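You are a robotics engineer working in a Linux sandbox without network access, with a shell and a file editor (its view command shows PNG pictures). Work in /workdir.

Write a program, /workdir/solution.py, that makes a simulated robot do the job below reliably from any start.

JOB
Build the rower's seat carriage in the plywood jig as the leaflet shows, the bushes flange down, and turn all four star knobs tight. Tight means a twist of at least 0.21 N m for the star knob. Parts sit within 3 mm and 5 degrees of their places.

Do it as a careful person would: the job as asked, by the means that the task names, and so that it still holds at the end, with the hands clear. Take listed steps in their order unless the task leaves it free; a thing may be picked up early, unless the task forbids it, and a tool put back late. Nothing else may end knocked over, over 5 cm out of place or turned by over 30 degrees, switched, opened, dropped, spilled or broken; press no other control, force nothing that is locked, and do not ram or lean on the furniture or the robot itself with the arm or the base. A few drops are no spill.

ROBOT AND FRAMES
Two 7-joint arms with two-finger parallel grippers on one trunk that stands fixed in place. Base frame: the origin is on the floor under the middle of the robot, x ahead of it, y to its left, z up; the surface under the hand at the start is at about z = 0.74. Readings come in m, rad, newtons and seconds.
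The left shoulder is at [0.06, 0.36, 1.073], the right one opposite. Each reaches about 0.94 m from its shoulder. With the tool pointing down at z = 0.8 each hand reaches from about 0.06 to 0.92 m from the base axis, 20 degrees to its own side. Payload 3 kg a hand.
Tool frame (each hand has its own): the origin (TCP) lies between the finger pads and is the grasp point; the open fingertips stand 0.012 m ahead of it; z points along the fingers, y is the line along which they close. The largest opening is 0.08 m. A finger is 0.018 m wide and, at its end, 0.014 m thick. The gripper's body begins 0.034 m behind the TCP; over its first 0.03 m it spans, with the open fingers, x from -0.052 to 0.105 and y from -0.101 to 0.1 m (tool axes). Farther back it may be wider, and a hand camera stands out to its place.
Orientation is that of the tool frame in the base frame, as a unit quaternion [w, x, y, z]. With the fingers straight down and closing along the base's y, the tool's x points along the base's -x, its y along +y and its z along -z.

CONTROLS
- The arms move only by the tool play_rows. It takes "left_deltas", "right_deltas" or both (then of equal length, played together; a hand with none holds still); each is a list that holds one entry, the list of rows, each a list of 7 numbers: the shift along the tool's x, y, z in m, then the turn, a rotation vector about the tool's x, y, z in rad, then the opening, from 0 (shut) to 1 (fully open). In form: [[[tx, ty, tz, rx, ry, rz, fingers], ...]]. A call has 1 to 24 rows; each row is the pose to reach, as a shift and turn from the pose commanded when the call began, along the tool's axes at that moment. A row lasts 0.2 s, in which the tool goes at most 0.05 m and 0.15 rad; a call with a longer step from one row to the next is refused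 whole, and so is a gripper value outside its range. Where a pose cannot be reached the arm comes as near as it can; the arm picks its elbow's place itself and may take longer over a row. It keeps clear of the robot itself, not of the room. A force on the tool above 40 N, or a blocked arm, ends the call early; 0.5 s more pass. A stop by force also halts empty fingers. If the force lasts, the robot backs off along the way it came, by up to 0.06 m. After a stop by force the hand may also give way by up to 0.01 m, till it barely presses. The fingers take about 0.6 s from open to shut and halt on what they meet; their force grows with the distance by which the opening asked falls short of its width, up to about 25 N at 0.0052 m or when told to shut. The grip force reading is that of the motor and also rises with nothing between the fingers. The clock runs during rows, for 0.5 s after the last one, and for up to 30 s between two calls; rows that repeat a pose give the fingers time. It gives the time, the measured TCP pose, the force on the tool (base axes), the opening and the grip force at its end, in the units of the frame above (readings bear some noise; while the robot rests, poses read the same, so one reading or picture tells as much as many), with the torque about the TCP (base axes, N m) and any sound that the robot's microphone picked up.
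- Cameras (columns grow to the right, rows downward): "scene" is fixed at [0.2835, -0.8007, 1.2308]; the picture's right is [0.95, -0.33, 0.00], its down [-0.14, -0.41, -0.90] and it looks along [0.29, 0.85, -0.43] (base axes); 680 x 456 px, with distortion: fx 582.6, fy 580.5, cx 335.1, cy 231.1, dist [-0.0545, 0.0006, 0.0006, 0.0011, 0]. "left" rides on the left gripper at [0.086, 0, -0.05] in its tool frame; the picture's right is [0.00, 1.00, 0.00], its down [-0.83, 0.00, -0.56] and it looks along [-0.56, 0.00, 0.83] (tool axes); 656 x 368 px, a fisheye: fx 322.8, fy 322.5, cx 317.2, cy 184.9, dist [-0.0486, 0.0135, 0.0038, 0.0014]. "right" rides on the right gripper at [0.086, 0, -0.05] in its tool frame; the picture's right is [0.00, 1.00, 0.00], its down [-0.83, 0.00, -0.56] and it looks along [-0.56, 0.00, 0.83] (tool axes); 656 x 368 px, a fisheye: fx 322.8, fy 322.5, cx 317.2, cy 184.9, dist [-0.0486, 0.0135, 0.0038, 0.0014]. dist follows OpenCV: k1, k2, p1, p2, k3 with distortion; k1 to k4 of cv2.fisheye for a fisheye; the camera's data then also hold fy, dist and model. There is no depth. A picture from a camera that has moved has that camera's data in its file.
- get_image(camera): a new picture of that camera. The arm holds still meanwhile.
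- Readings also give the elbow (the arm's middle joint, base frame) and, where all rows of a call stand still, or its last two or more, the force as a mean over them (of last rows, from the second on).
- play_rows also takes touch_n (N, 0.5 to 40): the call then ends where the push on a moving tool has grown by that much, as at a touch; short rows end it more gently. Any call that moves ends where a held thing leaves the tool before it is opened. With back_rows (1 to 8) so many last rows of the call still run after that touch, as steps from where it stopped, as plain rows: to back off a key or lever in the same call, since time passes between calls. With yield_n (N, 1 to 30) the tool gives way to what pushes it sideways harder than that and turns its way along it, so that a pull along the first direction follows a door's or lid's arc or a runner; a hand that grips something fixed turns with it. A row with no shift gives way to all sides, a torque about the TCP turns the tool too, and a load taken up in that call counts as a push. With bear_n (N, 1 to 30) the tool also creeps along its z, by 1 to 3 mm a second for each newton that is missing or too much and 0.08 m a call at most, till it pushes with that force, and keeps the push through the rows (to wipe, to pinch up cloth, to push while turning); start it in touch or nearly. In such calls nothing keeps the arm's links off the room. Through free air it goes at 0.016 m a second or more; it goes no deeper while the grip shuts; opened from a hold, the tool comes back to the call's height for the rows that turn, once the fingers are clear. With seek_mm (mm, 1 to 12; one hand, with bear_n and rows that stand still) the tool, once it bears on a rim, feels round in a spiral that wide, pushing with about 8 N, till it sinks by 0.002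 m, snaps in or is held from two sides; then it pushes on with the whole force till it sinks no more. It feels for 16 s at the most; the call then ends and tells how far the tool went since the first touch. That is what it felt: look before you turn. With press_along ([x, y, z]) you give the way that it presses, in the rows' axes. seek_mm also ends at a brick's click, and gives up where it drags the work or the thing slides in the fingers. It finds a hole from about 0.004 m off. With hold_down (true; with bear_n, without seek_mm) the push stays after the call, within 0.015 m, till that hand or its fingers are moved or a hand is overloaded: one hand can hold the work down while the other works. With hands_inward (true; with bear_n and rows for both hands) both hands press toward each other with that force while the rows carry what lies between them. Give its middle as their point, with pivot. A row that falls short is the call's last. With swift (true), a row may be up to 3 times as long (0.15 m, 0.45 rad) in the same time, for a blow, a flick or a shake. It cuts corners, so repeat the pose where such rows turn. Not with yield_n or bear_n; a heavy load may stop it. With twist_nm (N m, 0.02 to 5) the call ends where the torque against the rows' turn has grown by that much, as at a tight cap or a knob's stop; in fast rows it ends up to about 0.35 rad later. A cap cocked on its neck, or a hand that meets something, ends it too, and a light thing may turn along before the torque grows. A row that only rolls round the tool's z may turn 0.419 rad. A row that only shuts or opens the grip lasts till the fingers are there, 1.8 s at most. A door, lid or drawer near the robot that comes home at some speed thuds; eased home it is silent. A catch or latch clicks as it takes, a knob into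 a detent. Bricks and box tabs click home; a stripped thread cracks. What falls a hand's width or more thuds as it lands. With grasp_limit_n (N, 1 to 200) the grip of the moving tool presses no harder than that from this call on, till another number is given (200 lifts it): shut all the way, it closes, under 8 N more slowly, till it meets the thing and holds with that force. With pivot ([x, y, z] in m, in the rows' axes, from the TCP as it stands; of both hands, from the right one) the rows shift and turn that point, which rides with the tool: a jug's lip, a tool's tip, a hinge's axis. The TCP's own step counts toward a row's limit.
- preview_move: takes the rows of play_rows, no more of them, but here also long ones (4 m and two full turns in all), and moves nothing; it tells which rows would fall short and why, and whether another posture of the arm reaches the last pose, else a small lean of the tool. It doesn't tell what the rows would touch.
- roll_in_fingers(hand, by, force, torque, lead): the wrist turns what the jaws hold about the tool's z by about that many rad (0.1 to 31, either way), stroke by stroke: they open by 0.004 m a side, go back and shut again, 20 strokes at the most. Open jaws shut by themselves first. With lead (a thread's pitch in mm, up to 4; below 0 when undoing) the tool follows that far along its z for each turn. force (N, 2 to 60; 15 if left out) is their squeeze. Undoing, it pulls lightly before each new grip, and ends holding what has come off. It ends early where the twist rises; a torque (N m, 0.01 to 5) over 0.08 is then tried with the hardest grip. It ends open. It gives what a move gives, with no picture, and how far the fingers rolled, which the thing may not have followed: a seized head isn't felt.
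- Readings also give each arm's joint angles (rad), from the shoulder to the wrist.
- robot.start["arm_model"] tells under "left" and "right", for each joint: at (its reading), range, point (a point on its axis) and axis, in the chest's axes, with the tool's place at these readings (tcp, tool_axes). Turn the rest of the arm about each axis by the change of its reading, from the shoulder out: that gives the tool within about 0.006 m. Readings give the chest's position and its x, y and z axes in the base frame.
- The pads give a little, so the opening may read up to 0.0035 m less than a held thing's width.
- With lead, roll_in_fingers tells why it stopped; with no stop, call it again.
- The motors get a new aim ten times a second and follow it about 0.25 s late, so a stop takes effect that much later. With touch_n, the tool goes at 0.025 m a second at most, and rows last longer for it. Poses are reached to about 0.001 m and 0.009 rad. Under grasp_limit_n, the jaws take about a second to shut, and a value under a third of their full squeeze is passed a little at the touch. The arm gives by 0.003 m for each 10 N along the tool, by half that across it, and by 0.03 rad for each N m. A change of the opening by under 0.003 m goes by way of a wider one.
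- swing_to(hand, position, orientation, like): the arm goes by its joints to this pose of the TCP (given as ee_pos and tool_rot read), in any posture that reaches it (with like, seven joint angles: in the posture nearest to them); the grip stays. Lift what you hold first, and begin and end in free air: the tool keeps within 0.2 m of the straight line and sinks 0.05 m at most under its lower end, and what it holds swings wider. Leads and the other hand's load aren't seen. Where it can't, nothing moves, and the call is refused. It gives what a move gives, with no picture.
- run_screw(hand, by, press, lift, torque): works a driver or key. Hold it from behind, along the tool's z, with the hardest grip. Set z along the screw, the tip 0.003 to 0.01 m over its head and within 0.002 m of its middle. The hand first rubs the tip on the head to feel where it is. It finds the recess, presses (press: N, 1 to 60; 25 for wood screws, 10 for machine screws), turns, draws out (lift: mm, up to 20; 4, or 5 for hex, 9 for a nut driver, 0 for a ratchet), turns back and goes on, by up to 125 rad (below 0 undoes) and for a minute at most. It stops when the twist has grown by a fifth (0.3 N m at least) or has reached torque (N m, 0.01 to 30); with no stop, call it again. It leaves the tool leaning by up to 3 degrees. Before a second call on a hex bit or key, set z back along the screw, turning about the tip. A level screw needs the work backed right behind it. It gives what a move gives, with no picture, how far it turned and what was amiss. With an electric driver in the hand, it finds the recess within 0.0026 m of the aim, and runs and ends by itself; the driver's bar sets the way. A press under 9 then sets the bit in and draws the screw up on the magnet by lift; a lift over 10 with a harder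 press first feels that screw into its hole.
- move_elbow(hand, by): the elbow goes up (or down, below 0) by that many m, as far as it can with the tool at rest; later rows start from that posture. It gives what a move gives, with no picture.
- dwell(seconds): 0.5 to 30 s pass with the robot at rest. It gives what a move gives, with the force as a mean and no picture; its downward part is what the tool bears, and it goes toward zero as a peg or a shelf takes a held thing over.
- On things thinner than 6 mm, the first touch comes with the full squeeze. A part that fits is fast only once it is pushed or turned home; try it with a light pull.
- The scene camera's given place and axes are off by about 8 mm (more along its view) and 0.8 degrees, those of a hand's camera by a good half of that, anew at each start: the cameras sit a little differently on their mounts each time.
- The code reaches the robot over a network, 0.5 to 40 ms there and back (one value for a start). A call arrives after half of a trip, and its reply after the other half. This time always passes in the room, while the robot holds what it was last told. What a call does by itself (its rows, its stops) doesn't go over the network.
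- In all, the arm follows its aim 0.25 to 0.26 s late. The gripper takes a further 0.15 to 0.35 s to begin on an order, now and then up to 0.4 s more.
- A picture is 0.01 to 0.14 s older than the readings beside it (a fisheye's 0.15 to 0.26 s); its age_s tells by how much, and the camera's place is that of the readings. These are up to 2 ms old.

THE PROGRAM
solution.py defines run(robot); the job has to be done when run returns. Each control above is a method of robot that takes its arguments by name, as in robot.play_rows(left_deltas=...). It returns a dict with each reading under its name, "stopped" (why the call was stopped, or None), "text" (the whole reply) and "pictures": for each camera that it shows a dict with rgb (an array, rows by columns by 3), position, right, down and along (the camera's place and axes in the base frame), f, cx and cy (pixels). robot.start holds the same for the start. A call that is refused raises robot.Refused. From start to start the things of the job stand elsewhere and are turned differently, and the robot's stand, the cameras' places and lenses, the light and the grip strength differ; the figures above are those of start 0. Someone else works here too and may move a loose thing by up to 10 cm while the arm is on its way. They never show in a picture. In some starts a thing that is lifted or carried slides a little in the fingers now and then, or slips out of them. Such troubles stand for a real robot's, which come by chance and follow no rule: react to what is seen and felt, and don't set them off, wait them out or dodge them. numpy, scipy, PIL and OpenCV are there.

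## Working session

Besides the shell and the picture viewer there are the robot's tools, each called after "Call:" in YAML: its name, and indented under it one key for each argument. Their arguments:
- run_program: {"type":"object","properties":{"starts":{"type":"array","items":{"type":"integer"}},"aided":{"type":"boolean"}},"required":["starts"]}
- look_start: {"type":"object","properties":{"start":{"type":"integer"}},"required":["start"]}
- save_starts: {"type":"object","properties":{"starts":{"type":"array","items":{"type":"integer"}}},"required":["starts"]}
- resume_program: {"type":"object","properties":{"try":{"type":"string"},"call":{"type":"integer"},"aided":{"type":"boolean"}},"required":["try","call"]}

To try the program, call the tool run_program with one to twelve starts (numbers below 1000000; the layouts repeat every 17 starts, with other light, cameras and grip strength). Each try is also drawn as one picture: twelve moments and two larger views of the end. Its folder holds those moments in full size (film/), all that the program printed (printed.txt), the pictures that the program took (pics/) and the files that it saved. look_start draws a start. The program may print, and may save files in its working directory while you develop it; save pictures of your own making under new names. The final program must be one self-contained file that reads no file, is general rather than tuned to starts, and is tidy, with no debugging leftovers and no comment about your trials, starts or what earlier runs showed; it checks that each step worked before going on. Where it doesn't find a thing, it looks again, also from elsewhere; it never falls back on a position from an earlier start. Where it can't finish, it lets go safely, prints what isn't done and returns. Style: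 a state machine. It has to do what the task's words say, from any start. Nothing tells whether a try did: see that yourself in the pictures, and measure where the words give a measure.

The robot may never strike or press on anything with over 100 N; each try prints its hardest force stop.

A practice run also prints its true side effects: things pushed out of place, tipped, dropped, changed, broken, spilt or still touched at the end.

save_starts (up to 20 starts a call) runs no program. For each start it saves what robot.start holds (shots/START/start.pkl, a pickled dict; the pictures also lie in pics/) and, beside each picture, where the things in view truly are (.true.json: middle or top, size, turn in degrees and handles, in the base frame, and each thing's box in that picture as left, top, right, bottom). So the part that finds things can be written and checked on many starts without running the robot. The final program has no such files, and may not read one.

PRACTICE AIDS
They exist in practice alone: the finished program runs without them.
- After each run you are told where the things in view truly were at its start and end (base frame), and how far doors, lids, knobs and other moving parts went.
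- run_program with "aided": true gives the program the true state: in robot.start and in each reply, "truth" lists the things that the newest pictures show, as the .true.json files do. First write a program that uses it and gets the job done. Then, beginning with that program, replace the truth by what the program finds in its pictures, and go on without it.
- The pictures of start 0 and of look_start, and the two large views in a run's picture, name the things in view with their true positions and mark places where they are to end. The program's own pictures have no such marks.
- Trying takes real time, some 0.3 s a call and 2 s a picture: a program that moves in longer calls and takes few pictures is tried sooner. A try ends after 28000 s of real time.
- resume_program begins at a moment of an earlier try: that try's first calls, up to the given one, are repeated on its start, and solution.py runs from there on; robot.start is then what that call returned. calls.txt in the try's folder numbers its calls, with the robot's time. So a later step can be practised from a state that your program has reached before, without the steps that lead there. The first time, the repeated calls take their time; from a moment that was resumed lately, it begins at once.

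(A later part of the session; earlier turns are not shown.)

```bash
cd /workdir; wc -l src/*.py; cat src/m0*.py src/m1*.py src/m2*.py
```

```text
   26 src/m0_head.py
  221 src/m1_geometry.py
  252 src/m2_things.py
  230 src/m3_vision.py
  206 src/m4_scene.py
  212 src/m5_arm.py
  254 src/m6_plan.py
  372 src/m7_job.py
 1773 total
"""Builds the rower's seat carriage in its jig.

The hand cameras are calibrated on the jig, and every thing on the table is found by matching
the edges of its model in several pictures. A state machine then takes the parts in the
leaflet's order: it picks each one, sets it up again first if it lies badly, mounts it and
checks the result. Lengths are in metres and angles in radians, in the robot's base frame.
"""
from dataclasses import dataclass, field
from functools import cached_property, lru_cache
from itertools import chain, islice, product

import cv2
import numpy as np
from scipy.spatial.transform import Rotation

TABLE_Z = 0.74
WIDEST = 0.08
HANDS = ("left", "right")
SIDE = {"left": 1, "right": -1}
X, Y, Z = np.eye(3)
FULL, HALF, QUARTER = 2 * np.pi, np.pi, np.pi / 2
DOWN = np.diag([-1.0, 1.0, -1.0])


class Trouble(Exception):
    """A step did not work; the state machine decides how to go on."""
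# ---------------------------------------------------------------------------------------------
# Geometry

def turn(vector):
    """The rotation matrix of a rotation vector."""
    return cv2.Rodrigues(np.asarray(vector, float))[0]


def turn_vector(matrix):
    return Rotation.from_matrix(matrix).as_rotvec()


def unit(vectors):
    return vectors / (np.linalg.norm(vectors, axis=-1, keepdims=True) + 1e-12)


def wrap(angle, middle=0.0):
    return (angle - middle + np.pi) % (2 * np.pi) - np.pi + middle


def swing(a, b):
    """The shortest rotation vector that takes the direction a to b."""
    axis = np.cross(a, b)
    return unit(axis) * np.arctan2(np.linalg.norm(axis), np.dot(a, b))


def angle_between(a, b):
    return np.arccos(np.clip(np.dot(a, b), -1, 1))


@dataclass(frozen=True, eq=False)
class Pose:
    p: np.ndarray
    R: np.ndarray = field(default_factory=lambda: np.eye(3))

    def __matmul__(self, other):
        return Pose(self.apply(other.p), self.R @ other.R)

    def inverse(self):
        return Pose(-self.R.T @ self.p, self.R.T)

    def apply(self, points):
        return points @ self.R.T + self.p

    def local(self, points):
        return (points - self.p) @ self.R

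    def moved(self, shift):
        return Pose(self.p + shift, self.R)

    def turned(self, vector, about):
        rotation = turn(vector)
        return Pose(about + rotation @ (self.p - about), rotation @ self.R)

    def squared(self):
        """The pose with its axes rid of rounding errors."""
        return Pose(self.p, turn(turn_vector(self.R)))

    def backed(self, distance):
        """The pose drawn back along its own z."""
        return self.moved(-distance * self.R[:, 2])


def tool_down(yaw=0.0, pitch=0.0):
    """A tool orientation with the fingers down; a positive pitch raises the camera's side."""
    return turn(yaw * Z) @ turn(pitch * Y) @ DOWN


def circle(radius, x=0.0, y=0.0, corners=40):
    angles = np.arange(corners) * 2 * np.pi / corners
    return np.column_stack([x + radius * np.cos(angles), y + radius * np.sin(angles)])


def rectangle(x0, x1, y0, y1):
    return np.array([[x0, y0], [x1, y0], [x1, y1], [x0, y1]])


def rounded(outline, radius):
    """A convex outline with its corners rounded."""
    points = []
    for before, corner, after in zip(np.roll(outline, 1, 0), outline, np.roll(outline, -1, 0)):
        a, b = unit(before - corner), unit(after - corner)
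        half = angle_between(a, b) / 2
        centre = corner + unit(a + b) * radius / np.sin(half)
        angles = np.arctan2(a[0], -a[1]) + np.linspace(0, np.pi - 2 * half, 5)
        points += list(centre + radius * np.column_stack([np.cos(angles), np.sin(angles)]))
    return np.array(points)


def walk(outline, spacing):
    """Evenly spread points on an anticlockwise outline, with their outward normals."""
    sides = np.roll(outline, -1, 0) - outline
    lengths = np.linalg.norm(sides, axis=1)
    ends = np.cumsum(lengths)
    count = max(10, int(ends[-1] / spacing))
    way = (np.arange(count) + 0.5) * ends[-1] / count
    side = np.searchsorted(ends, way)
    along = unit(sides)[side]
    points = outline[side] + along * (way - ends[side] + lengths[side])[:, None]
    return np.pad(points, ((0, 0), (0, 1))), np.cross(np.pad(along, ((0, 0), (0, 1))), Z)


class Solid:
    """A prism along z over an outline, with bevelled rims and through holes if given.

    Its edges are rows of point, tangent, the normals of the two faces that meet there, and the
    weight that the edge has when both faces are in view. Distances and shadows use its hull.
    """

    def __init__(self, outline, z0, z1, bevel=0.0, holes=(), spacing=0.003):
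        self.z0, self.z1 = z0, z1
        hull = cv2.convexHull(outline.astype(np.float32))[:, 0].astype(float)
        sides = unit(np.roll(hull, -1, 0) - hull)
        self.normals = sides[::1 + len(hull) // 21, ::-1] * [1, -1]
        self.offsets = (hull @ self.normals.T).max(0)
        self.corners = np.array([[*point, z] for point in outline[::1 + len(outline) // 21]
                                 for z in (z0, z1)])
        rows = []
        points, out = walk(outline, spacing)
        for z, up in ((z0, -Z), (z1, Z)):
            along = np.cross(Z, out)
            if bevel:
                slope = unit(out + up)
                rows.append((points + z * Z - bevel * out, along, up, slope, 0.5))
                rows.append((points + z * Z - bevel * up, along, slope, out, 0.0))
            else:
                rows.append((points + z * Z, along, up, out, 0.5))
            for hole in holes:
                rim, across = walk(hole, min(spacing, 0.003))
                rows.append((rim + z * Z, np.cross(Z, across), up, up, 1.0))
        faces = np.cross(np.pad(unit(np.roll(outline, -1, 0) - outline), ((0, 0), (0, 1))), Z)
        before = np.roll(faces, 1, 0)
        sharp = 0.5 * ((faces * before).sum(1, keepdims=True) < 0.5)
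        count = int((z1 - z0) / spacing)
        for z in z0 + (np.arange(count) + 0.5) * (z1 - z0) / max(count, 1):
            rows.append((np.pad(outline, ((0, 0), (0, 1))) + z * Z, Z, before, faces, sharp))
        self.edges = np.vstack([
            np.hstack([np.broadcast_to(part, (len(row[0]), 3 if i < 4 else 1))
                       for i, part in enumerate(row)]) for row in rows])

    def distance(self, points):
        side = (points[:, :2] @ self.normals.T - self.offsets).max(1)
        end = np.maximum(self.z0 - points[:, 2], points[:, 2] - self.z1)
        return (np.hypot(np.maximum(side, 0), np.maximum(end, 0))
                + np.minimum(np.maximum(side, end), 0))

    def hides(self, points, eye, shrink):
        """Which of the points the solid, made smaller all round, hides from the eye."""
        rays = eye - points
        slope = np.hstack([rays[:, :2] @ self.normals.T, rays[:, 2:], -rays[:, 2:]]) + 1e-12
        room = np.hstack([self.offsets - points[:, :2] @ self.normals.T,
                          self.z1 - points[:, 2:], points[:, 2:] - self.z0]) - shrink
        way = room / slope
        enter = np.where(slope < 0, way, 0).max(1, initial=0)
        return enter < np.where(slope > 0, way, 1).min(1, initial=1)


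class Shape:
    """A rigid body made of solids."""

    def __init__(self, *solids, marks=()):
        self.solids = solids
        self.corners = np.vstack([solid.corners for solid in solids])
        self.middle = (self.corners.min(0) + self.corners.max(0)) / 2
        self.radius = np.linalg.norm(self.corners - self.middle, axis=1).max()
        self.edges = np.vstack([solid.edges for solid in solids] + list(marks))
        cells = np.unique(np.round(self.edges[:, :3] / 0.005), axis=0, return_index=True)[1]
        cores = [solid.corners.mean(0) for solid in solids]
        self.points = np.vstack([self.corners, self.edges[cells, :3], cores])

    def distance(self, points):
        return np.min([solid.distance(points) for solid in self.solids], axis=0)

    def hides(self, points, eye, shrink):
        return np.any([solid.hides(points, eye, shrink) for solid in self.solids], axis=0)

    def edges_seen(self, eye):
        """Points, tangents and weights of the edges that show from the eye."""
        rays = eye - self.edges[:, :3]
        one = np.einsum("ij,ij->i", rays, self.edges[:, 6:9]) > 0
        other = np.einsum("ij,ij->i", rays, self.edges[:, 9:12]) > 0
        weights = (one != other) + (one & other) * self.edges[:, 12]
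        shown = np.flatnonzero(weights)
        if len(self.solids) > 1:
            shown = shown[~self.hides(self.edges[shown, :3], eye, 0.0006)]
        return self.edges[shown, :3], self.edges[shown, 3:6], weights[shown]


@dataclass(eq=False)
class Body:
    """A shape at a pose."""
    shape: Shape
    pose: Pose

    @property
    def middle(self):
        return self.pose.apply(self.shape.middle)

    @property
    def bottom(self):
        return (self.shape.corners @ self.pose.R[2]).min() + self.pose.p[2]

    def distance(self, points):
        return self.shape.distance(self.pose.local(points))

    def strays(self, pose):
        """How far the body's farthest corner would go if it took another pose."""
        return np.linalg.norm(pose.apply(self.shape.corners) - self.pose.apply(self.shape.corners), axis=1).max()

    def gap(self, other, enough=0.03):
        """The distance to another body; beyond what is enough, just that."""
        gap = enough
        for a, b in ((self, other), (other, self)):
            if b.distance(a.middle[None])[0] > a.shape.radius + enough:
                return enough
        for a, b in ((self, other), (other, self)):
            points = a.pose.apply(a.shape.points)
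            points = points[np.linalg.norm(points - b.middle, axis=1) < b.shape.radius + enough]
            if len(points):
                gap = min(gap, b.distance(points).min())
        return gap
# ---------------------------------------------------------------------------------------------
# The things of the job. A frame's origin is in the middle of the underside, with z up; the
# plates' x points to their wide side.

PLATE_OUTLINE = rounded(np.array([[-0.06, -0.07], [0.008, -0.105], [0.06, -0.105], [0.06, 0.105],
                                  [0.008, 0.105], [-0.06, 0.07]]), 0.006)
WIDE_STUDS = ((0.028, 0.075), (0.028, -0.075))
NARROW_STUDS = ((-0.038, 0.048), (-0.038, -0.048))
STUDS = WIDE_STUDS + NARROW_STUDS
DOWELS = ((0.044, 0.026), (0.044, -0.026))
PLATE_TOP, STUD_TOP, DOWEL_TOP = 0.022, 0.0855, 0.037
BUSH_HEIGHT, FLANGE, COVER_THICKNESS = 0.052, 0.002, 0.004
THREAD_PITCH = 0.00125


def star():
    angles = np.arange(48) * np.pi / 24
    radii = 0.0144 + 0.0016 * np.cos(6 * angles)
    return np.column_stack([radii * np.cos(angles), radii * np.sin(angles)])


def jig_shape():
    stops = [(0.061, 0.077, 0.056, 0.095), (-0.077, -0.061, 0.025, 0.062),
             (0.014, 0.052, 0.106, 0.122)]
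    screws = [circle(0.004, 0.0007 + 0.072 * a, 0.116 * b) for a, b in product((-1, 1), repeat=2)]
    return Shape(
        Solid(rectangle(-0.083, 0.084, -0.127, 0.127), 0, 0.012, holes=screws, spacing=0.007),
        Solid(PLATE_OUTLINE, 0.012, PLATE_TOP, spacing=0.005),
        *[Solid(rectangle(x0, x1, *sorted((side * y0, side * y1))), 0.012, PLATE_TOP, spacing=0.008)
          for x0, x1, y0, y1 in stops for side in (-1, 1)],
        *[Solid(circle(0.004, *at, corners=16), PLATE_TOP, STUD_TOP, spacing=0.007) for at in STUDS],
        *[Solid(circle(0.003, *at, corners=8), PLATE_TOP, DOWEL_TOP, spacing=0.02) for at in DOWELS])


LEAFLET_FACE = Pose(np.array([-0.089, 0, 0]), np.array([[0, 0.505, -0.863], [0, 0.863, 0.505], [1, 0, 0]]))


def on_leaflet(*points):
    return LEAFLET_FACE.apply(np.pad(points, ((0, 0), (0, 1)), constant_values=0.001))


def leaflet_shape():
    """The leaflet on its stand, with two of the outlines that are printed on it."""
    marks = []
    for outline in (rectangle(0, 0.205, 0.007, 0.096),
                    np.array([[0.062, 0.012], [0.145, 0.012], [0.164, 0.05], [0.164, 0.081],
                              [0.042, 0.081], [0.042, 0.05]])):
        points, out = walk(outline, 0.006)
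        marks.append(np.hstack([LEAFLET_FACE.apply(points), np.cross(Z, out) @ LEAFLET_FACE.R.T,
                                np.tile(np.r_[LEAFLET_FACE.R[:, 2], LEAFLET_FACE.R[:, 2], 1], (len(out), 1))]))
    return Shape(Solid(np.array([[-0.089, 0], [0.104, 0], [0.066, 0.265]]), -0.214, 0.214, spacing=0.012),
                 marks=marks)


@lru_cache(maxsize=None)
def hand_shape(opening_mm):
    """Fingers, gripper body and camera in the tool's frame."""
    half = opening_mm / 2000
    fingers = [Solid(rectangle(-width, width, *sorted((side * half, side * (half + depth)))), z0, z1)
               for side in (-1, 1)
               for width, depth, z0, z1 in ((0.009, 0.015, -0.006, 0.012), (0.011, 0.026, -0.036, -0.006))]
    return Shape(*fingers,
                 Solid(rectangle(-0.02, 0.02, -0.101, 0.101), -0.05, -0.034, spacing=0.008),
                 Solid(rectangle(-0.033, 0.033, -0.101, 0.101), -0.11, -0.05, spacing=0.008),
                 Solid(rectangle(-0.052, 0.105, -0.023, 0.023), -0.10, -0.044, spacing=0.006))


@dataclass(frozen=True)
class Rest:
    """A way to lie: a turn from upright, the yaw after which it repeats, and whether it needs no prop."""
    tip: tuple
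    period: float
    flat: bool = True


@dataclass(frozen=True, eq=False)
class Hold:
    """A place for the fingers: the tool's pose on the part, and the part's width there."""
    tool: Pose
    width: float
    mounts: bool


@dataclass(frozen=True, eq=False)
class Kind:
    """A sort of thing: its shape, the paints at some of its points and the ways it can lie.

    A part also has the turns that leave it as it is, its holds, and the directions that may
    point up when it is put down, the best first.
    """
    name: str
    count: int
    shape: Shape
    swatch: np.ndarray
    paints: np.ndarray
    rests: tuple
    symmetries: tuple = ()
    holds: tuple = ()
    stands: tuple = (Z,)

    @property
    def large(self):
        return self.shape.radius > 0.045

    def resting(self, rest, yaw, spot):
        """The pose in a rest, with the swatch's first point over a spot on the support."""
        R = turn(yaw * Z) @ turn(rest.tip)
        offset = -(R @ self.swatch[0])
        offset[2] = -(self.shape.corners @ R[2]).min()
        return Pose(spot + offset, R)


RED, BLUE, BLACK, WOOD, PALE, GREY, NEAR_EDGE, BARE = 1 << np.arange(8)


def swatch(*patches):
    """Points and paints from patches, each a paint and its points."""
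    return (np.vstack([points for _, points in patches]),
            np.concatenate([np.full(len(points), paint) for paint, points in patches]))


def grid(half_x, half_y, z):
    return np.array([[a * half_x, b * half_y, z] for a, b in product((0, -1, 1), repeat=2)])


def on_axis(*heights):
    return np.outer(heights, Z)


def upright(period):
    return Rest((0, 0, 0), period)


def spins(count, height=None):
    """Equal turns about z; with a height, also each of them with the part upside down."""
    turns = [Pose(np.zeros(3), turn(FULL * i / count * Z)) for i in range(count)]
    return tuple(turns + ([Pose(height * Z, turn(HALF * Y)) @ spin for spin in turns] if height else []))


def hold(point, width, yaw=0.0, roll=0.0, mounts=False):
    return Hold(Pose(np.array(point), turn(roll * X) @ tool_down(yaw)), width, mounts)


def roller(name, radius, *patches):
    return Kind(name, 2, Shape(Solid(circle(radius), 0, 0.0488, bevel=0.0012, holes=[circle(0.0075)])),
                *swatch(*patches), (upright(0), Rest((0, QUARTER, 0), FULL)),
                spins(24, 0.0488),
                (hold((0, 0, 0.037), 2 * radius, mounts=True), *[hold((0, 0, z), 2 * radius) for z in (0.045, 0.0244)],
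                 hold((radius - 0.008, 0, 0.0244), 0.0488, roll=-QUARTER)),
                (Z, X))


JIG = Kind("jig", 1, jig_shape(),
           *swatch((BLACK, grid(0.045, 0.06, PLATE_TOP)), (WOOD, grid(0.072, 0.11, 0.012)[[4, 5, 7, 8]])),
           (upright(FULL),))
LEAFLET = Kind("leaflet", 1, leaflet_shape(),
               *swatch((RED, on_leaflet((-0.095, 0.026), (-0.138, 0.038))),
                       (BLACK, on_leaflet((0.103, 0.048), (0.059, 0.063), (0.075, 0.024))),
                       (PALE, on_leaflet((-0.02, 0.03), (0.02, 0.03)))),
               (Rest((QUARTER, 0, 0), FULL),))
PEG_BOARD = Kind("peg board", 1,
                 Shape(Solid(rectangle(-0.06, 0.06, -0.125, 0.125), 0, 0.009, spacing=0.008),
                       *[Solid(circle(0.004, 0.0333, y, 8), 0.009, 0.024, spacing=0.005)
                         for y in (-0.09, -0.03, 0.03, 0.09)]),
                 *swatch((WOOD, grid(0.052, 0.117, 0.009))), (upright(FULL),))
PLATE_REST = Kind("plate rest", 1,
                  Shape(Solid(rectangle(-0.04, 0.04, -0.026, 0.026), 0, 0.004, spacing=0.005),
                        *[Solid(rectangle(-0.05, 0.05, y, y + 0.01), 0, 0.012, spacing=0.005)
                          for y in (-0.036, 0.026)]),
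                  *swatch((WOOD, grid(0.035, 0.03, 0.008))), (upright(HALF),))
BUSH = Kind("bush", 4,
            Shape(Solid(circle(0.007), 0, BUSH_HEIGHT, holes=[circle(0.0045)]), Solid(circle(0.011), 0, FLANGE)),
            *swatch((GREY | NEAR_EDGE, on_axis(0.044, 0.048, 0.038)), (NEAR_EDGE, on_axis(0.002))),
            (upright(0), Rest((0, QUARTER + 0.08, 0), FULL), Rest((0, HALF, 0), 0)),
            spins(24),
            (hold((0, 0, 0.04), 0.014, mounts=True), *[hold((0, 0, z), 0.014) for z in (0.048, 0.031, 0.022, 0.014)],
             hold((0.007, 0, 0.026), BUSH_HEIGHT, roll=-QUARTER)),
            (Z, unit(X - 0.08 * Z), unit(-X - 0.08 * Z)))
LARGE_ROLLER = roller("large roller", 0.022, (GREY | NEAR_EDGE, on_axis(0.04)), (PALE, on_axis(0.01, 0.02)))
SMALL_ROLLER = roller("small roller", 0.014, (RED, on_axis(0.025, 0.015, 0.005)))
BLOCK = Kind("seat block", 1,
             Shape(Solid(rectangle(-0.011, 0.011, -0.04, 0.04), 0, 0.051,
                         holes=[circle(0.0035, 0, y) for _, y in DOWELS], spacing=0.004)),
             *swatch((BLUE, grid(0.005, 0.034, 0.025))),
             (upright(HALF), Rest((0, QUARTER, 0), HALF), Rest((QUARTER, 0, 0), HALF), Rest((0, 0.8, 0), FULL, False)),
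             spins(2, 0.051),
             (hold((0, 0, 0.039), 0.022, QUARTER, mounts=True), hold((0, 0.026, 0.039), 0.022, QUARTER),
              hold((0, -0.026, 0.039), 0.022, QUARTER),
              *[hold((x, y, 0.0255), 0.051, roll=-QUARTER) for x, y in ((0, 0.026), (0.011, 0), (0.011, 0.02), (0.011, -0.02))]),
             (Z, Y, -Y, X, -X))
COVER = Kind("cover plate", 1,
             Shape(Solid(PLATE_OUTLINE, 0, COVER_THICKNESS, holes=[circle(0.0047, *at) for at in STUDS],
                         spacing=0.007),
                   Solid(rounded(rectangle(-0.0065, 0.0115, -0.024, 0.024), 0.003), COVER_THICKNESS, 0.022,
                         spacing=0.004)),
             *swatch((BLACK | NEAR_EDGE, grid(0.004, 0.02, 0.02) + 0.0025 * X),
                     (GREY, grid(0.04, 0.06, COVER_THICKNESS)[1:])),
             (upright(FULL), *[Rest((x, y, 0), FULL, False) for x, y in circle(0.4, corners=8)]), spins(1),
             (*[hold((0.0025, 0, 0.0185), 0.018, yaw, mounts=True) for yaw in (QUARTER, -QUARTER)],
              *[hold((0.0025, 0, 0.0215), 0.018, yaw) for yaw in (QUARTER, -QUARTER)],
              *[hold((0.0025, 0, 0.0215), 0.048, yaw) for yaw in (0, HALF)]))
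KNOB = Kind("star knob", 4, Shape(Solid(star(), 0.01, 0.022), Solid(circle(0.009), 0, 0.01)),
            *swatch((BLACK, grid(0.007, 0.007, 0.019))),
            (upright(FULL / 6), Rest((0.6, 0, 0), FULL, False), Rest((1.1, 0, 0), FULL), Rest((QUARTER, 0, 0), FULL),
             Rest((HALF, 0, 0), FULL / 6)),
            spins(6),
            (hold((0, 0, 0.018), 0.0285, mounts=True), *[hold((0, 0, 0.017), 0.031, FULL * i / 24) for i in (5, 6, 7)]),
            (Z, *[turn(side * tip * X) @ Z for tip in (0.25, 1.1, QUARTER) for side in (1, -1)]))
FIXTURES = (JIG, LEAFLET, PEG_BOARD, PLATE_REST)
PARTS = (COVER, BLOCK, SMALL_ROLLER, LARGE_ROLLER, KNOB, BUSH)
ROUND = (SMALL_ROLLER, LARGE_ROLLER, BUSH)


@dataclass(eq=False)
class Thing(Body):
    """A thing on the table, as last seen. The jig and the parts built into it count as mounted."""
    kind: Kind = None
    score: float = 0.0
    mounted: bool = False

    @classmethod
    def of(cls, kind, pose):
        return cls(kind.shape, pose, kind)

    @property
    def anchor(self):
        return self.pose.apply(self.kind.swatch[0])


@dataclass(eq=False)
class Slot:
    """A part's place on the jig, and how far above it the part first meets a stud or dowel."""
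    kind: Kind
    place: np.ndarray
    entry: float
    part: Thing = None
    tight: bool = False

    @property
    def done(self):
        return self.part is not None and (self.tight or self.kind is not KNOB)


def leaflet_steps():
    """The slots, step by step in the leaflet's order."""
    steps = ((BUSH, STUDS, PLATE_TOP, STUD_TOP),
             (LARGE_ROLLER, WIDE_STUDS, PLATE_TOP + FLANGE, STUD_TOP),
             (SMALL_ROLLER, NARROW_STUDS, PLATE_TOP + FLANGE, STUD_TOP),
             (BLOCK, [np.mean(DOWELS, axis=0)], PLATE_TOP, DOWEL_TOP),
             (COVER, [(0, 0)], PLATE_TOP + BUSH_HEIGHT, STUD_TOP),
             (KNOB, STUDS, PLATE_TOP + BUSH_HEIGHT + COVER_THICKNESS, STUD_TOP))
    return [Slot(kind, np.array([*at, seat]), top - seat) for kind, places, seat, top in steps for at in places]
```

```bash
cd /workdir; cat src/m3*.py src/m4*.py
```

```text
# ---------------------------------------------------------------------------------------------
# Seeing

CAMERA_MOUNT = Pose(np.array([0.086, 0.0, -0.05]), turn(-0.5934 * Y) @ turn(QUARTER * Z))


class Camera:
    """A hand camera: how it sits on its mount, and which colour it gives the grey table."""

    def __init__(self):
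        self.error = Pose(np.zeros(3))
        self.greys = []

    def grey(self, rgb):
        if len(self.greys) < 5:
            pixels = rgb[8:280:4, 60:-60:4].reshape(-1, 3)
            brightness = pixels.mean(1)
            plain = np.ptp(pixels, axis=1) < 0.25 * brightness
            plain &= brightness > 0.6 * np.median(brightness)
            self.greys.append(np.median(pixels[plain] if plain.sum() > 100 else pixels, axis=0))
        return np.median(self.greys, axis=0).astype(np.float32)


class View:
    """One picture of a hand camera, with the maps that the matching reads."""

    def __init__(self, picture, camera, tcp, opening):
        self.camera = camera
        axes = np.array([picture["right"], picture["down"], picture["along"]]).T
        axes = Rotation.from_matrix(axes).as_matrix()
        self.tool = Pose(tcp, axes @ CAMERA_MOUNT.R.T)
        self.hand = Body(hand_shape(round(opening * 1000)), self.tool)
        self.focal = np.array([picture["f"], picture["fy"]])
        self.centre = np.array([picture["cx"], picture["cy"]])
        self.distortion = np.array(picture["dist"])
        rgb = picture["rgb"].astype(np.float32)
        self.colour = cv2.GaussianBlur(rgb / camera.grey(rgb), (0, 0), 0.7)

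    @property
    def pose(self):
        return self.tool @ CAMERA_MOUNT @ self.camera.error

    def project(self, points, pose=None):
        local = (pose or self.pose).local(points)
        across = np.hypot(local[..., 0], local[..., 1]) + 1e-12
        angle = np.minimum(np.arctan2(across, local[..., 2]), 1.4)
        square, k = angle * angle, self.distortion
        bent = angle * (1 + square * (k[0] + square * (k[1] + square * (k[2] + square * k[3]))))
        return local[..., :2] * (bent / across)[..., None] * self.focal + self.centre

    def linearise(self, points):
        """Pixels of the points, and how they move with each axis of the base frame."""
        pixels = self.project(points + 1e-4 * np.vstack([np.zeros(3), np.eye(3)])[:, None])
        return pixels[0], (pixels[1:] - pixels[0]).transpose(1, 2, 0) * 1e4

    @staticmethod
    def read(image, pixels):
        columns = np.clip(pixels[..., 0] + 0.5, 0, image.shape[1] - 1).astype(np.intp)
        rows = np.clip(pixels[..., 1] + 0.5, 0, image.shape[0] - 1).astype(np.intp)
        return image[rows, columns]

    @cached_property
    def usable(self):
        """The pixels inside the lens's circle and off the fingers."""
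        mask = np.zeros(self.colour.shape[:2], np.uint8)
        cv2.circle(mask, tuple(map(int, self.centre)), int(1.0 * self.focal[0]), 1, -1)
        for finger in self.hand.shape.solids[:4]:
            pixels = self.project(self.tool.apply(finger.corners)).astype(np.int32)
            cv2.fillConvexPoly(mask, cv2.convexHull(pixels), 0)
        return cv2.erode(mask, np.ones((7, 7), np.uint8), borderValue=0) > 0

    @cached_property
    def grain(self):
        """Each pixel's edge direction as a complex number of twice its angle, 1 long if sharp."""
        dx, dy = (cv2.Sobel(self.colour, -1, a, 1 - a, scale=0.125) for a in (1, 0))
        xx, yy, xy = (cv2.GaussianBlur(product.mean(2), (0, 0), 0.7)
                      for product in (dx * dx, dy * dy, dx * dy))
        floor = 0.012 ** 2 + 3 * np.median(xx + yy)
        return ((xx - yy + 2j * xy) / (xx + yy + floor) * self.usable).astype(np.complex64)

    @cached_property
    def coarse_grain(self):
        wide = cv2.GaussianBlur(self.grain.real, (0, 0), 3) + 1j * cv2.GaussianBlur(self.grain.imag, (0, 0), 3)
        return wide / np.maximum(np.abs(wide), 0.4)

    @cached_property
    def paints(self):
        """Each pixel's paints, as bits."""
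        red, green, blue = np.moveaxis(self.colour + 0.03, 2, 0)
        level = (red + green + blue) / 3
        is_red = (red > 1.7 * green) & (red > 1.5 * blue)
        is_blue = (blue > 1.7 * red) & (blue > 0.25)
        black = (level < 0.66) & (red < 1.35 * blue) & (blue < 1.6 * red)
        wood = (red > 1.5 * blue) & ~is_red
        pale = (level > 0.3) & ~(is_red | is_blue)
        near_edge = cv2.dilate((np.abs(self.grain) > 0.5).astype(np.uint8), np.ones((17, 17), np.uint8)) > 0
        grey = pale & ~wood
        return (RED * is_red + BLUE * is_blue + BLACK * black + WOOD * wood + PALE * pale + GREY * grey
                + NEAR_EDGE * near_edge + BARE * (grey & ~near_edge)).astype(np.uint8)

    def painted(self, points, paints):
        """Which points are in view, and which of those show their paint."""
        pixels = self.project(points)
        shown = self.read(self.usable, pixels)
        return shown, shown & (self.read(self.paints, pixels) & paints == paints)

    def hidden(self, points, bodies):
        """Which points lie behind one of the bodies."""
        eye = self.pose.p
        hidden = np.zeros(len(points), bool)
        rays = unit(points - eye)
        for body in bodies:
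            offset = body.middle - eye
            near = np.flatnonzero(offset @ offset - (rays @ offset) ** 2 < (body.shape.radius + 0.002) ** 2)
            if len(near):
                hidden[near] |= body.shape.hides(body.pose.local(points[near]), body.pose.local(eye), 0.0005)
        return hidden

    def outline(self, body, others=()):
        """The body's edges as this view should show them, or None if too little shows."""
        points, tangents, weights = body.shape.edges_seen(body.pose.local(self.pose.p))
        points, tangents = body.pose.apply(points), tangents @ body.pose.R.T
        pixels, slopes = self.linearise(points)
        along = np.einsum("nij,nj->ni", slopes, tangents)
        weights = weights * np.linalg.norm(along, axis=1) / np.linalg.norm(slopes, axis=(1, 2))
        shown = self.read(self.usable, pixels) & ~self.hidden(points, others)
        share = weights[shown].sum() / (weights.sum() + 1e-9)
        if share < 0.3:
            return None
        return Outline(points[shown], pixels[shown], slopes[shown], unit(along[shown, ::-1] * [1, -1]),
                       weights[shown] / weights[shown].sum(), share)

    def edge_offsets(self, outline, reach):
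        """For each point of an outline, the way in pixels to the edge across it, and its strength."""
        steps = np.arange(-reach - 1, reach + 1.1, 0.5)
        pixels = (outline.pixels[:, None] + steps[:, None] * outline.normals[:, None]).astype(np.float32)
        profile = cv2.remap(self.colour, pixels[..., 0], pixels[..., 1], cv2.INTER_LINEAR)
        slope = np.sqrt(((profile[:, 2:] - profile[:, :-2]) ** 2).mean(2))
        before, here, after = slope[:, :-2], slope[:, 1:-1], slope[:, 2:]
        strength = here ** 2 / (here ** 2 + 0.02 ** 2) * ((here >= before) & (here > after))
        best = (strength * here ** 0.3 * np.exp(-0.5 * (steps[2:-2] / (0.7 * reach)) ** 2)).argmax(1)
        before, here, after, strength = (a[np.arange(len(best)), best] for a in (before, here, after, strength))
        fraction = np.clip((before - after) / (2 * np.minimum(before - 2 * here + after, -1e-9)), -0.5, 0.5)
        return steps[2:-2][best] + 0.5 * fraction, strength


@dataclass
class Outline:
    points: np.ndarray
    pixels: np.ndarray
    slopes: np.ndarray
    normals: np.ndarray
    weights: np.ndarray
    share: float

    def agreement(self, grain, shifts):
        """How well the picture's edges follow the outline, for each shift of the body."""
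        pixels = self.pixels + np.einsum("nij,sj->sni", self.slopes, shifts, optimize=True)
        expected = self.weights * (self.normals[:, 0] - 1j * self.normals[:, 1]) ** 2
        return (View.read(grain, pixels) @ expected).real


def paint_share(views, points, paints):
    """The share of the sightings of a set of points (the last axis but one) that show their paint."""
    shown, right = np.sum([view.painted(points, paints) for view in views], axis=(0, -1))
    return right / np.maximum(shown, 1)


def match(thing, views, others=(), shifts=np.zeros((1, 3)), coarse=False):
    """A score up to 1 for the thing at each shift from its pose, by its edges and its paints."""
    total, weight = np.zeros(len(shifts)), 0.0
    points = thing.pose.apply(thing.kind.swatch)
    for view in views:
        outline = view.outline(thing, others)
        if outline is None:
            continue
        score = outline.agreement(view.coarse_grain if coarse else view.grain, shifts)
        if len(shifts) == 1:
            free = ~view.hidden(points, others)
            shown, right = view.painted(points[free] + shifts, thing.kind.paints[free])
            score = score * min(1, 0.2 + 1.2 * (right.sum() + 0.1) / (shown.sum() + 0.1))
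        total += outline.share ** 2 * score
        weight += outline.share ** 2
    return total / max(weight, 0.4)


def fit(body, views, freedom, others=(), reaches=(5, 3, 2, 1.5), camera=None):
    """Moves the body, and the camera on its mount if given, till the edges meet the pictures'.

    The freedom is how far the body is expected to be off: three shifts, and three turns about
    its middle.
    """
    stiffness = np.diag(1 / np.r_[freedom, np.repeat([0.005, 0.01], 3) if camera else np.full(6, 1e-9)] ** 2)
    moved = np.zeros(12)
    for reach in reaches:
        rows, offsets, weights = [], [], []
        for view in views:
            outline = view.outline(body, others)
            if outline is None:
                continue
            offset, strength = view.edge_offsets(outline, reach)
            pull = np.einsum("ni,nij->nj", outline.normals, outline.slopes)
            eye = view.pose
            rows.append(np.hstack([pull, np.cross(outline.points - body.middle, pull),
                                   -pull @ eye.R, -np.cross(outline.points - eye.p, pull) @ eye.R]))
            offsets.append(offset)
            weights.append(strength * outline.weights * len(offset))
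        if not rows:
            return
        rows, offsets, weights = np.vstack(rows), np.concatenate(offsets), np.concatenate(weights)
        step = np.zeros(12)
        for scale in (reach, 0.5 * reach, 0.3 * reach, 0.3 * reach):
            robust = weights / (1 + ((offsets - rows @ step) / scale) ** 2) ** 2
            step = np.linalg.solve(rows.T @ (rows * robust[:, None]) + stiffness,
                                   rows.T @ (robust * offsets) - stiffness @ moved)
        moved += step
        body.pose = body.pose.turned(step[3:6], body.middle).moved(step[:3])
        if camera:
            camera.error = camera.error @ Pose(step[6:9], turn(step[9:]))


def best_views(views, points, count):
    """For each point, the views that show it from nearest by."""
    remoteness = np.full((len(points), len(views)), np.inf)
    for i, view in enumerate(views):
        pixels = view.project(points)
        off_centre = (((pixels - view.centre) / view.focal) ** 2).sum(1)
        distance = np.linalg.norm(view.pose.p - points, axis=1) * (1 + 0.4 * off_centre)
        remoteness[:, i] = np.where(view.read(view.usable, pixels), distance, np.inf)
    return [[views[i] for i in row.argsort()[:count] if row[i] < 0.7] for row in remoteness]
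# ---------------------------------------------------------------------------------------------
# What stands where

TILE = 0.03
SURE, PRESENT, LIKELY, FAINT = 0.5, 0.36, 0.3, 0.15


def tiles(centre, half_x, half_y):
    xs, ys = (np.arange(-half, half + TILE / 2, TILE) for half in (half_x, half_y))
    return np.array([[centre[0] + x, centre[1] + y, TABLE_Z] for x, y in product(xs, ys)])


class Scene:
    """All that has been seen on the table, and the search for what is still missing."""

    def __init__(self):
        self.things = []

    def of_kind(self, kind):
        return [thing for thing in self.things if thing.kind is kind]

    def missing(self, kind):
        return len(self.of_kind(kind)) < kind.count

    def loose(self, kind):
        return [thing for thing in self.of_kind(kind) if not thing.mounted]

    @property
    def jig(self):
        return next(iter(self.of_kind(JIG)), None)

    def others(self, thing):
        return [other for other in self.things if other is not thing]

    def support(self, kind, spots, overhang):
        """The spots, raised to the top of the board or plate that they are over or nearly over."""
        spots = spots.copy()
        for thing in self.things:
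            if thing.kind in {JIG, PEG_BOARD, PLATE_REST, COVER} - {kind} \
                    and np.linalg.norm(thing.middle - spots[0]) < 0.25:
                for solid in thing.shape.solids[:2 if thing.kind is JIG else 1]:
                    local = thing.pose.local(spots)
                    local[:, 2] = solid.z1
                    over = solid.distance(local) < overhang
                    spots[over, 2] = np.maximum(spots[over, 2], thing.pose.apply(local[over])[:, 2])
        return spots

    def footings(self, kind, spots):
        """Spots on the table at each height at which the kind may rest there."""
        if kind in FIXTURES:
            return spots
        levels = [self.support(kind, spots, overhang) for overhang in (0.001, 0.012)]
        if kind.large and self.jig.distance(spots).min() < 0.06:
            levels += [spots + height * Z for height in (0, STUD_TOP / 2, STUD_TOP)]
        return np.unique(np.vstack(levels), axis=0)

    def guesses(self, kind, rests, area):
        """The best pose for the kind on each tile that shows its paints."""
        steps = np.linspace(-TILE / 2, TILE / 2, 6 if kind.large else 15, endpoint=False)
        pattern = np.array([[x, y, 0] for x, y in product(steps, repeat=2)])
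        spacing = (0.008 if kind.large else 0.005) / kind.shape.radius
        for rest in rests:
            poses = [kind.resting(rest, yaw, np.zeros(3))
                     for yaw in np.linspace(0, rest.period, int(rest.period / spacing) + 1, endpoint=False)]
            swatches = np.array([pose.apply(kind.swatch) for pose in poses])
            for tile, views in area:
                spots = self.footings(kind, tile + pattern)
                spots = spots[paint_share(views, spots[:, None] + swatches[0, :1], kind.paints[:1]) >= 0.5]
                for other in self.things:
                    if len(spots) and np.linalg.norm(other.middle - tile) < other.shape.radius + TILE:
                        spots = spots[other.distance(spots + swatches[0, 0] + 0.003 * Z) > 0.002]
                if not len(spots):
                    continue
                found = []
                for pose, share in zip(poses, paint_share(views, spots[:, None] + swatches[:, None], kind.paints)):
                    guess, shifts = Thing.of(kind, pose.moved(tile)), spots[share >= 0.75] - tile
                    if len(shifts):
                        shifts = shifts[match(guess, views[:2], (), shifts, kind.large) > FAINT]
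                    if len(shifts):
                        scores = match(guess, views, (), shifts, kind.large)
                        found.append(Thing(kind.shape, guess.pose.moved(shifts[scores.argmax()]), kind, scores.max()))
                if found:
                    yield max(found, key=lambda guess: guess.score)

    def laid_flat(self, thing):
        """A copy of the thing that lies flat on its support, or None if it is far from doing so."""
        kind, up = thing.kind, thing.pose.R[2]
        ups = [symmetry.R @ turn(rest.tip)[2] for rest in kind.rests if rest.flat for symmetry in kind.symmetries]
        nearest = max(ups, key=up.dot)
        flat = Thing.of(kind, thing.pose.turned(thing.pose.R @ swing(nearest, up), thing.middle))
        spots = np.array([thing.middle, thing.anchor]) * (1, 1, 0) + TABLE_Z * Z
        rise = min(self.footings(kind, spots)[:, 2] - flat.bottom, key=abs)
        flat.pose = flat.pose.moved(rise * Z)
        return flat if angle_between(nearest, up) < 0.2 and abs(rise) < 0.009 else None

    def measure(self, thing, views, reaches=(5, 3, 2, 1.5)):
        """Fits the thing to the views and scores it; it counts as lying flat unless it plainly doesn't."""
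        kind, others = thing.kind, self.others(thing)
        views = best_views(views, thing.anchor[None], 6)[0]

        def fitted(guess, freedom):
            fit(guess, views, freedom, others, reaches)
            guess.score = match(guess, views, others)[0]
            return guess

        sliding, free = [0.004, 0.004, 1e-5, 1e-5, 1e-5, 0.1], [0.004, 0.004, 0.004, 0.15, 0.15, 0.15]
        guesses = [fitted(thing, sliding)]
        if kind in FIXTURES:
            return
        for spin in (0, 0.35, -0.35) if kind is KNOB and thing.pose.R[2, 2] < 0.999 else (0,):
            guesses.append(fitted(Thing.of(kind, thing.pose @ Pose(np.zeros(3), turn(spin * Z))), free))
        best = max(guesses, key=lambda guess: guess.score)
        flats = [fitted(flat, sliding) for flat in map(self.laid_flat, {thing, best}) if flat]
        best = max([best, *flats], key=lambda guess: guess.score + 0.07 * (guess in flats))
        thing.pose, thing.score = best.pose, best.score

    def add(self, thing, known=False):
        """Takes the thing in if one of its kind is missing and its room is free; a known one may be on a stud."""
        rivals = [other for other in self.things if not (known and other.mounted)]
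        if self.missing(thing.kind) and all(thing.gap(other) > -0.003 for other in rivals):
            self.things.append(thing)

    def search(self, kind, rests, area, views, least):
        chosen = []
        for guess in sorted(self.guesses(kind, rests, area), key=lambda guess: -guess.score):
            alike = any(np.linalg.norm(guess.middle - other.middle) < 0.008
                        and guess.pose.R[:, 2] @ other.pose.R[:, 2] > 0.95 for other in chosen)
            if not alike and len(chosen) < 4 + 2 * kind.count:
                chosen.append(guess)
        for guess in chosen:
            self.measure(guess, views, (12, 8, 5, 3, 2, 1.5) if kind.large else (4, 3, 2, 1.5))
        for guess in sorted(chosen, key=lambda guess: -guess.score):
            if guess.score > least:
                self.add(guess)

    def find(self, views, spots, doubtful):
        """Searches the tiles for all that is missing, first for what plainly stands upright."""
        area = [(tile, seen) for tile, seen in zip(spots, best_views(views, spots + 0.02 * Z, 4)) if seen]
        for kind in filter(self.missing, FIXTURES + PARTS):
            self.search(kind, kind.rests[:1], area, views, SURE)
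        for thing in doubtful:
            if thing.score > LIKELY:
                self.add(thing, known=True)
        for kind in filter(self.missing, PARTS):
            self.search(kind, kind.rests, area, views, LIKELY)
        for thing in doubtful:
            if FAINT < thing.score <= LIKELY:
                self.add(thing, known=True)

    def update(self, views, centre, half_x, half_y):
        """Measures the loose things in an area anew, and searches it for those that are gone."""
        doubtful = []
        for thing in list(self.things):
            inside = np.all(np.abs(thing.middle - centre)[:2] < (half_x + 0.03, half_y + 0.03))
            if inside and not thing.mounted and self.shown(thing, views):
                self.measure(thing, views)
                if thing.score < SURE:
                    self.things.remove(thing)
                    doubtful.append(thing)
        self.find(views, tiles(centre, half_x, half_y), doubtful)

    def shown(self, thing, views):
        outlines = [view.outline(thing, self.others(thing)) for view in best_views(views, thing.anchor[None], 6)[0]]
        return sum(outline.share ** 2 for outline in outlines if outline) > 0.6

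    def follow_jig(self, views):
        """Moves the jig and all that is mounted in it, if the views show that it was pushed."""
        jig, others = self.jig, self.others(self.jig)
        views, seen = best_views(views, jig.anchor[None], 6)[0], Thing.of(JIG, jig.pose)
        fit(seen, views, [0.01, 0.01, 1e-5, 1e-5, 1e-5, 0.05], others, (14, 10, 6, 4, 3, 2, 1.5))
        TRACE('follow jig', (seen.pose.p - jig.pose.p) * 1000, jig.strays(seen.pose) * 1000, match(seen, views, others), match(jig, views, others))
        if jig.strays(seen.pose) > 0.0015 and match(seen, views, others) > match(jig, views, others):
            change = seen.pose @ jig.pose.inverse()
            for thing in self.things:
                if thing.mounted:
                    thing.pose = change @ thing.pose

    def at_slot(self, slot, views):
        """What best fits the views as a part on the slot's stud or dowels, at any height."""
        place = self.jig.pose @ Pose(slot.place)
        others = [thing for thing in self.things if not self.is_at(thing, slot)]
        shifts = np.outer(np.arange(-0.002, slot.entry, 0.001), Z)
        parts = []
        for yaw in np.arange(0, FULL / 6, 0.15) if slot.kind is KNOB else (0,):
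            part = Thing.of(slot.kind, place @ Pose(np.zeros(3), turn(yaw * Z)))
            part.pose = part.pose.moved(shifts[match(part, views, others, shifts).argmax()])
            fit(part, views, [0.0003, 0.0003, 0.002, 1e-5, 1e-5, 0.1], others)
            part.score = match(part, views, others)[0]
            parts.append(part)
        return max(parts, key=lambda part: part.score)

    def is_at(self, thing, slot):
        return thing.kind is slot.kind and np.linalg.norm((self.jig.pose.local(thing.pose.p) - slot.place)[:2]) < 0.005

    def is_home(self, part, slot):
        return -0.006 < self.jig.pose.local(part.pose.p)[2] - slot.place[2] < 0.003

    def enter(self, slot, part):
        """Notes what was seen at a slot. A part that isn't down stays loose, unless it is a knob on its thread."""
        self.things = [thing for thing in self.things if not self.is_at(thing, slot)]
        present = part.score > PRESENT
        home = present and self.is_home(part, slot)
        part.mounted = home or (present and slot.kind is KNOB)
        slot.part, slot.tight = part if part.mounted else None, slot.tight and home
        if present:
            self.things.append(part)
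```

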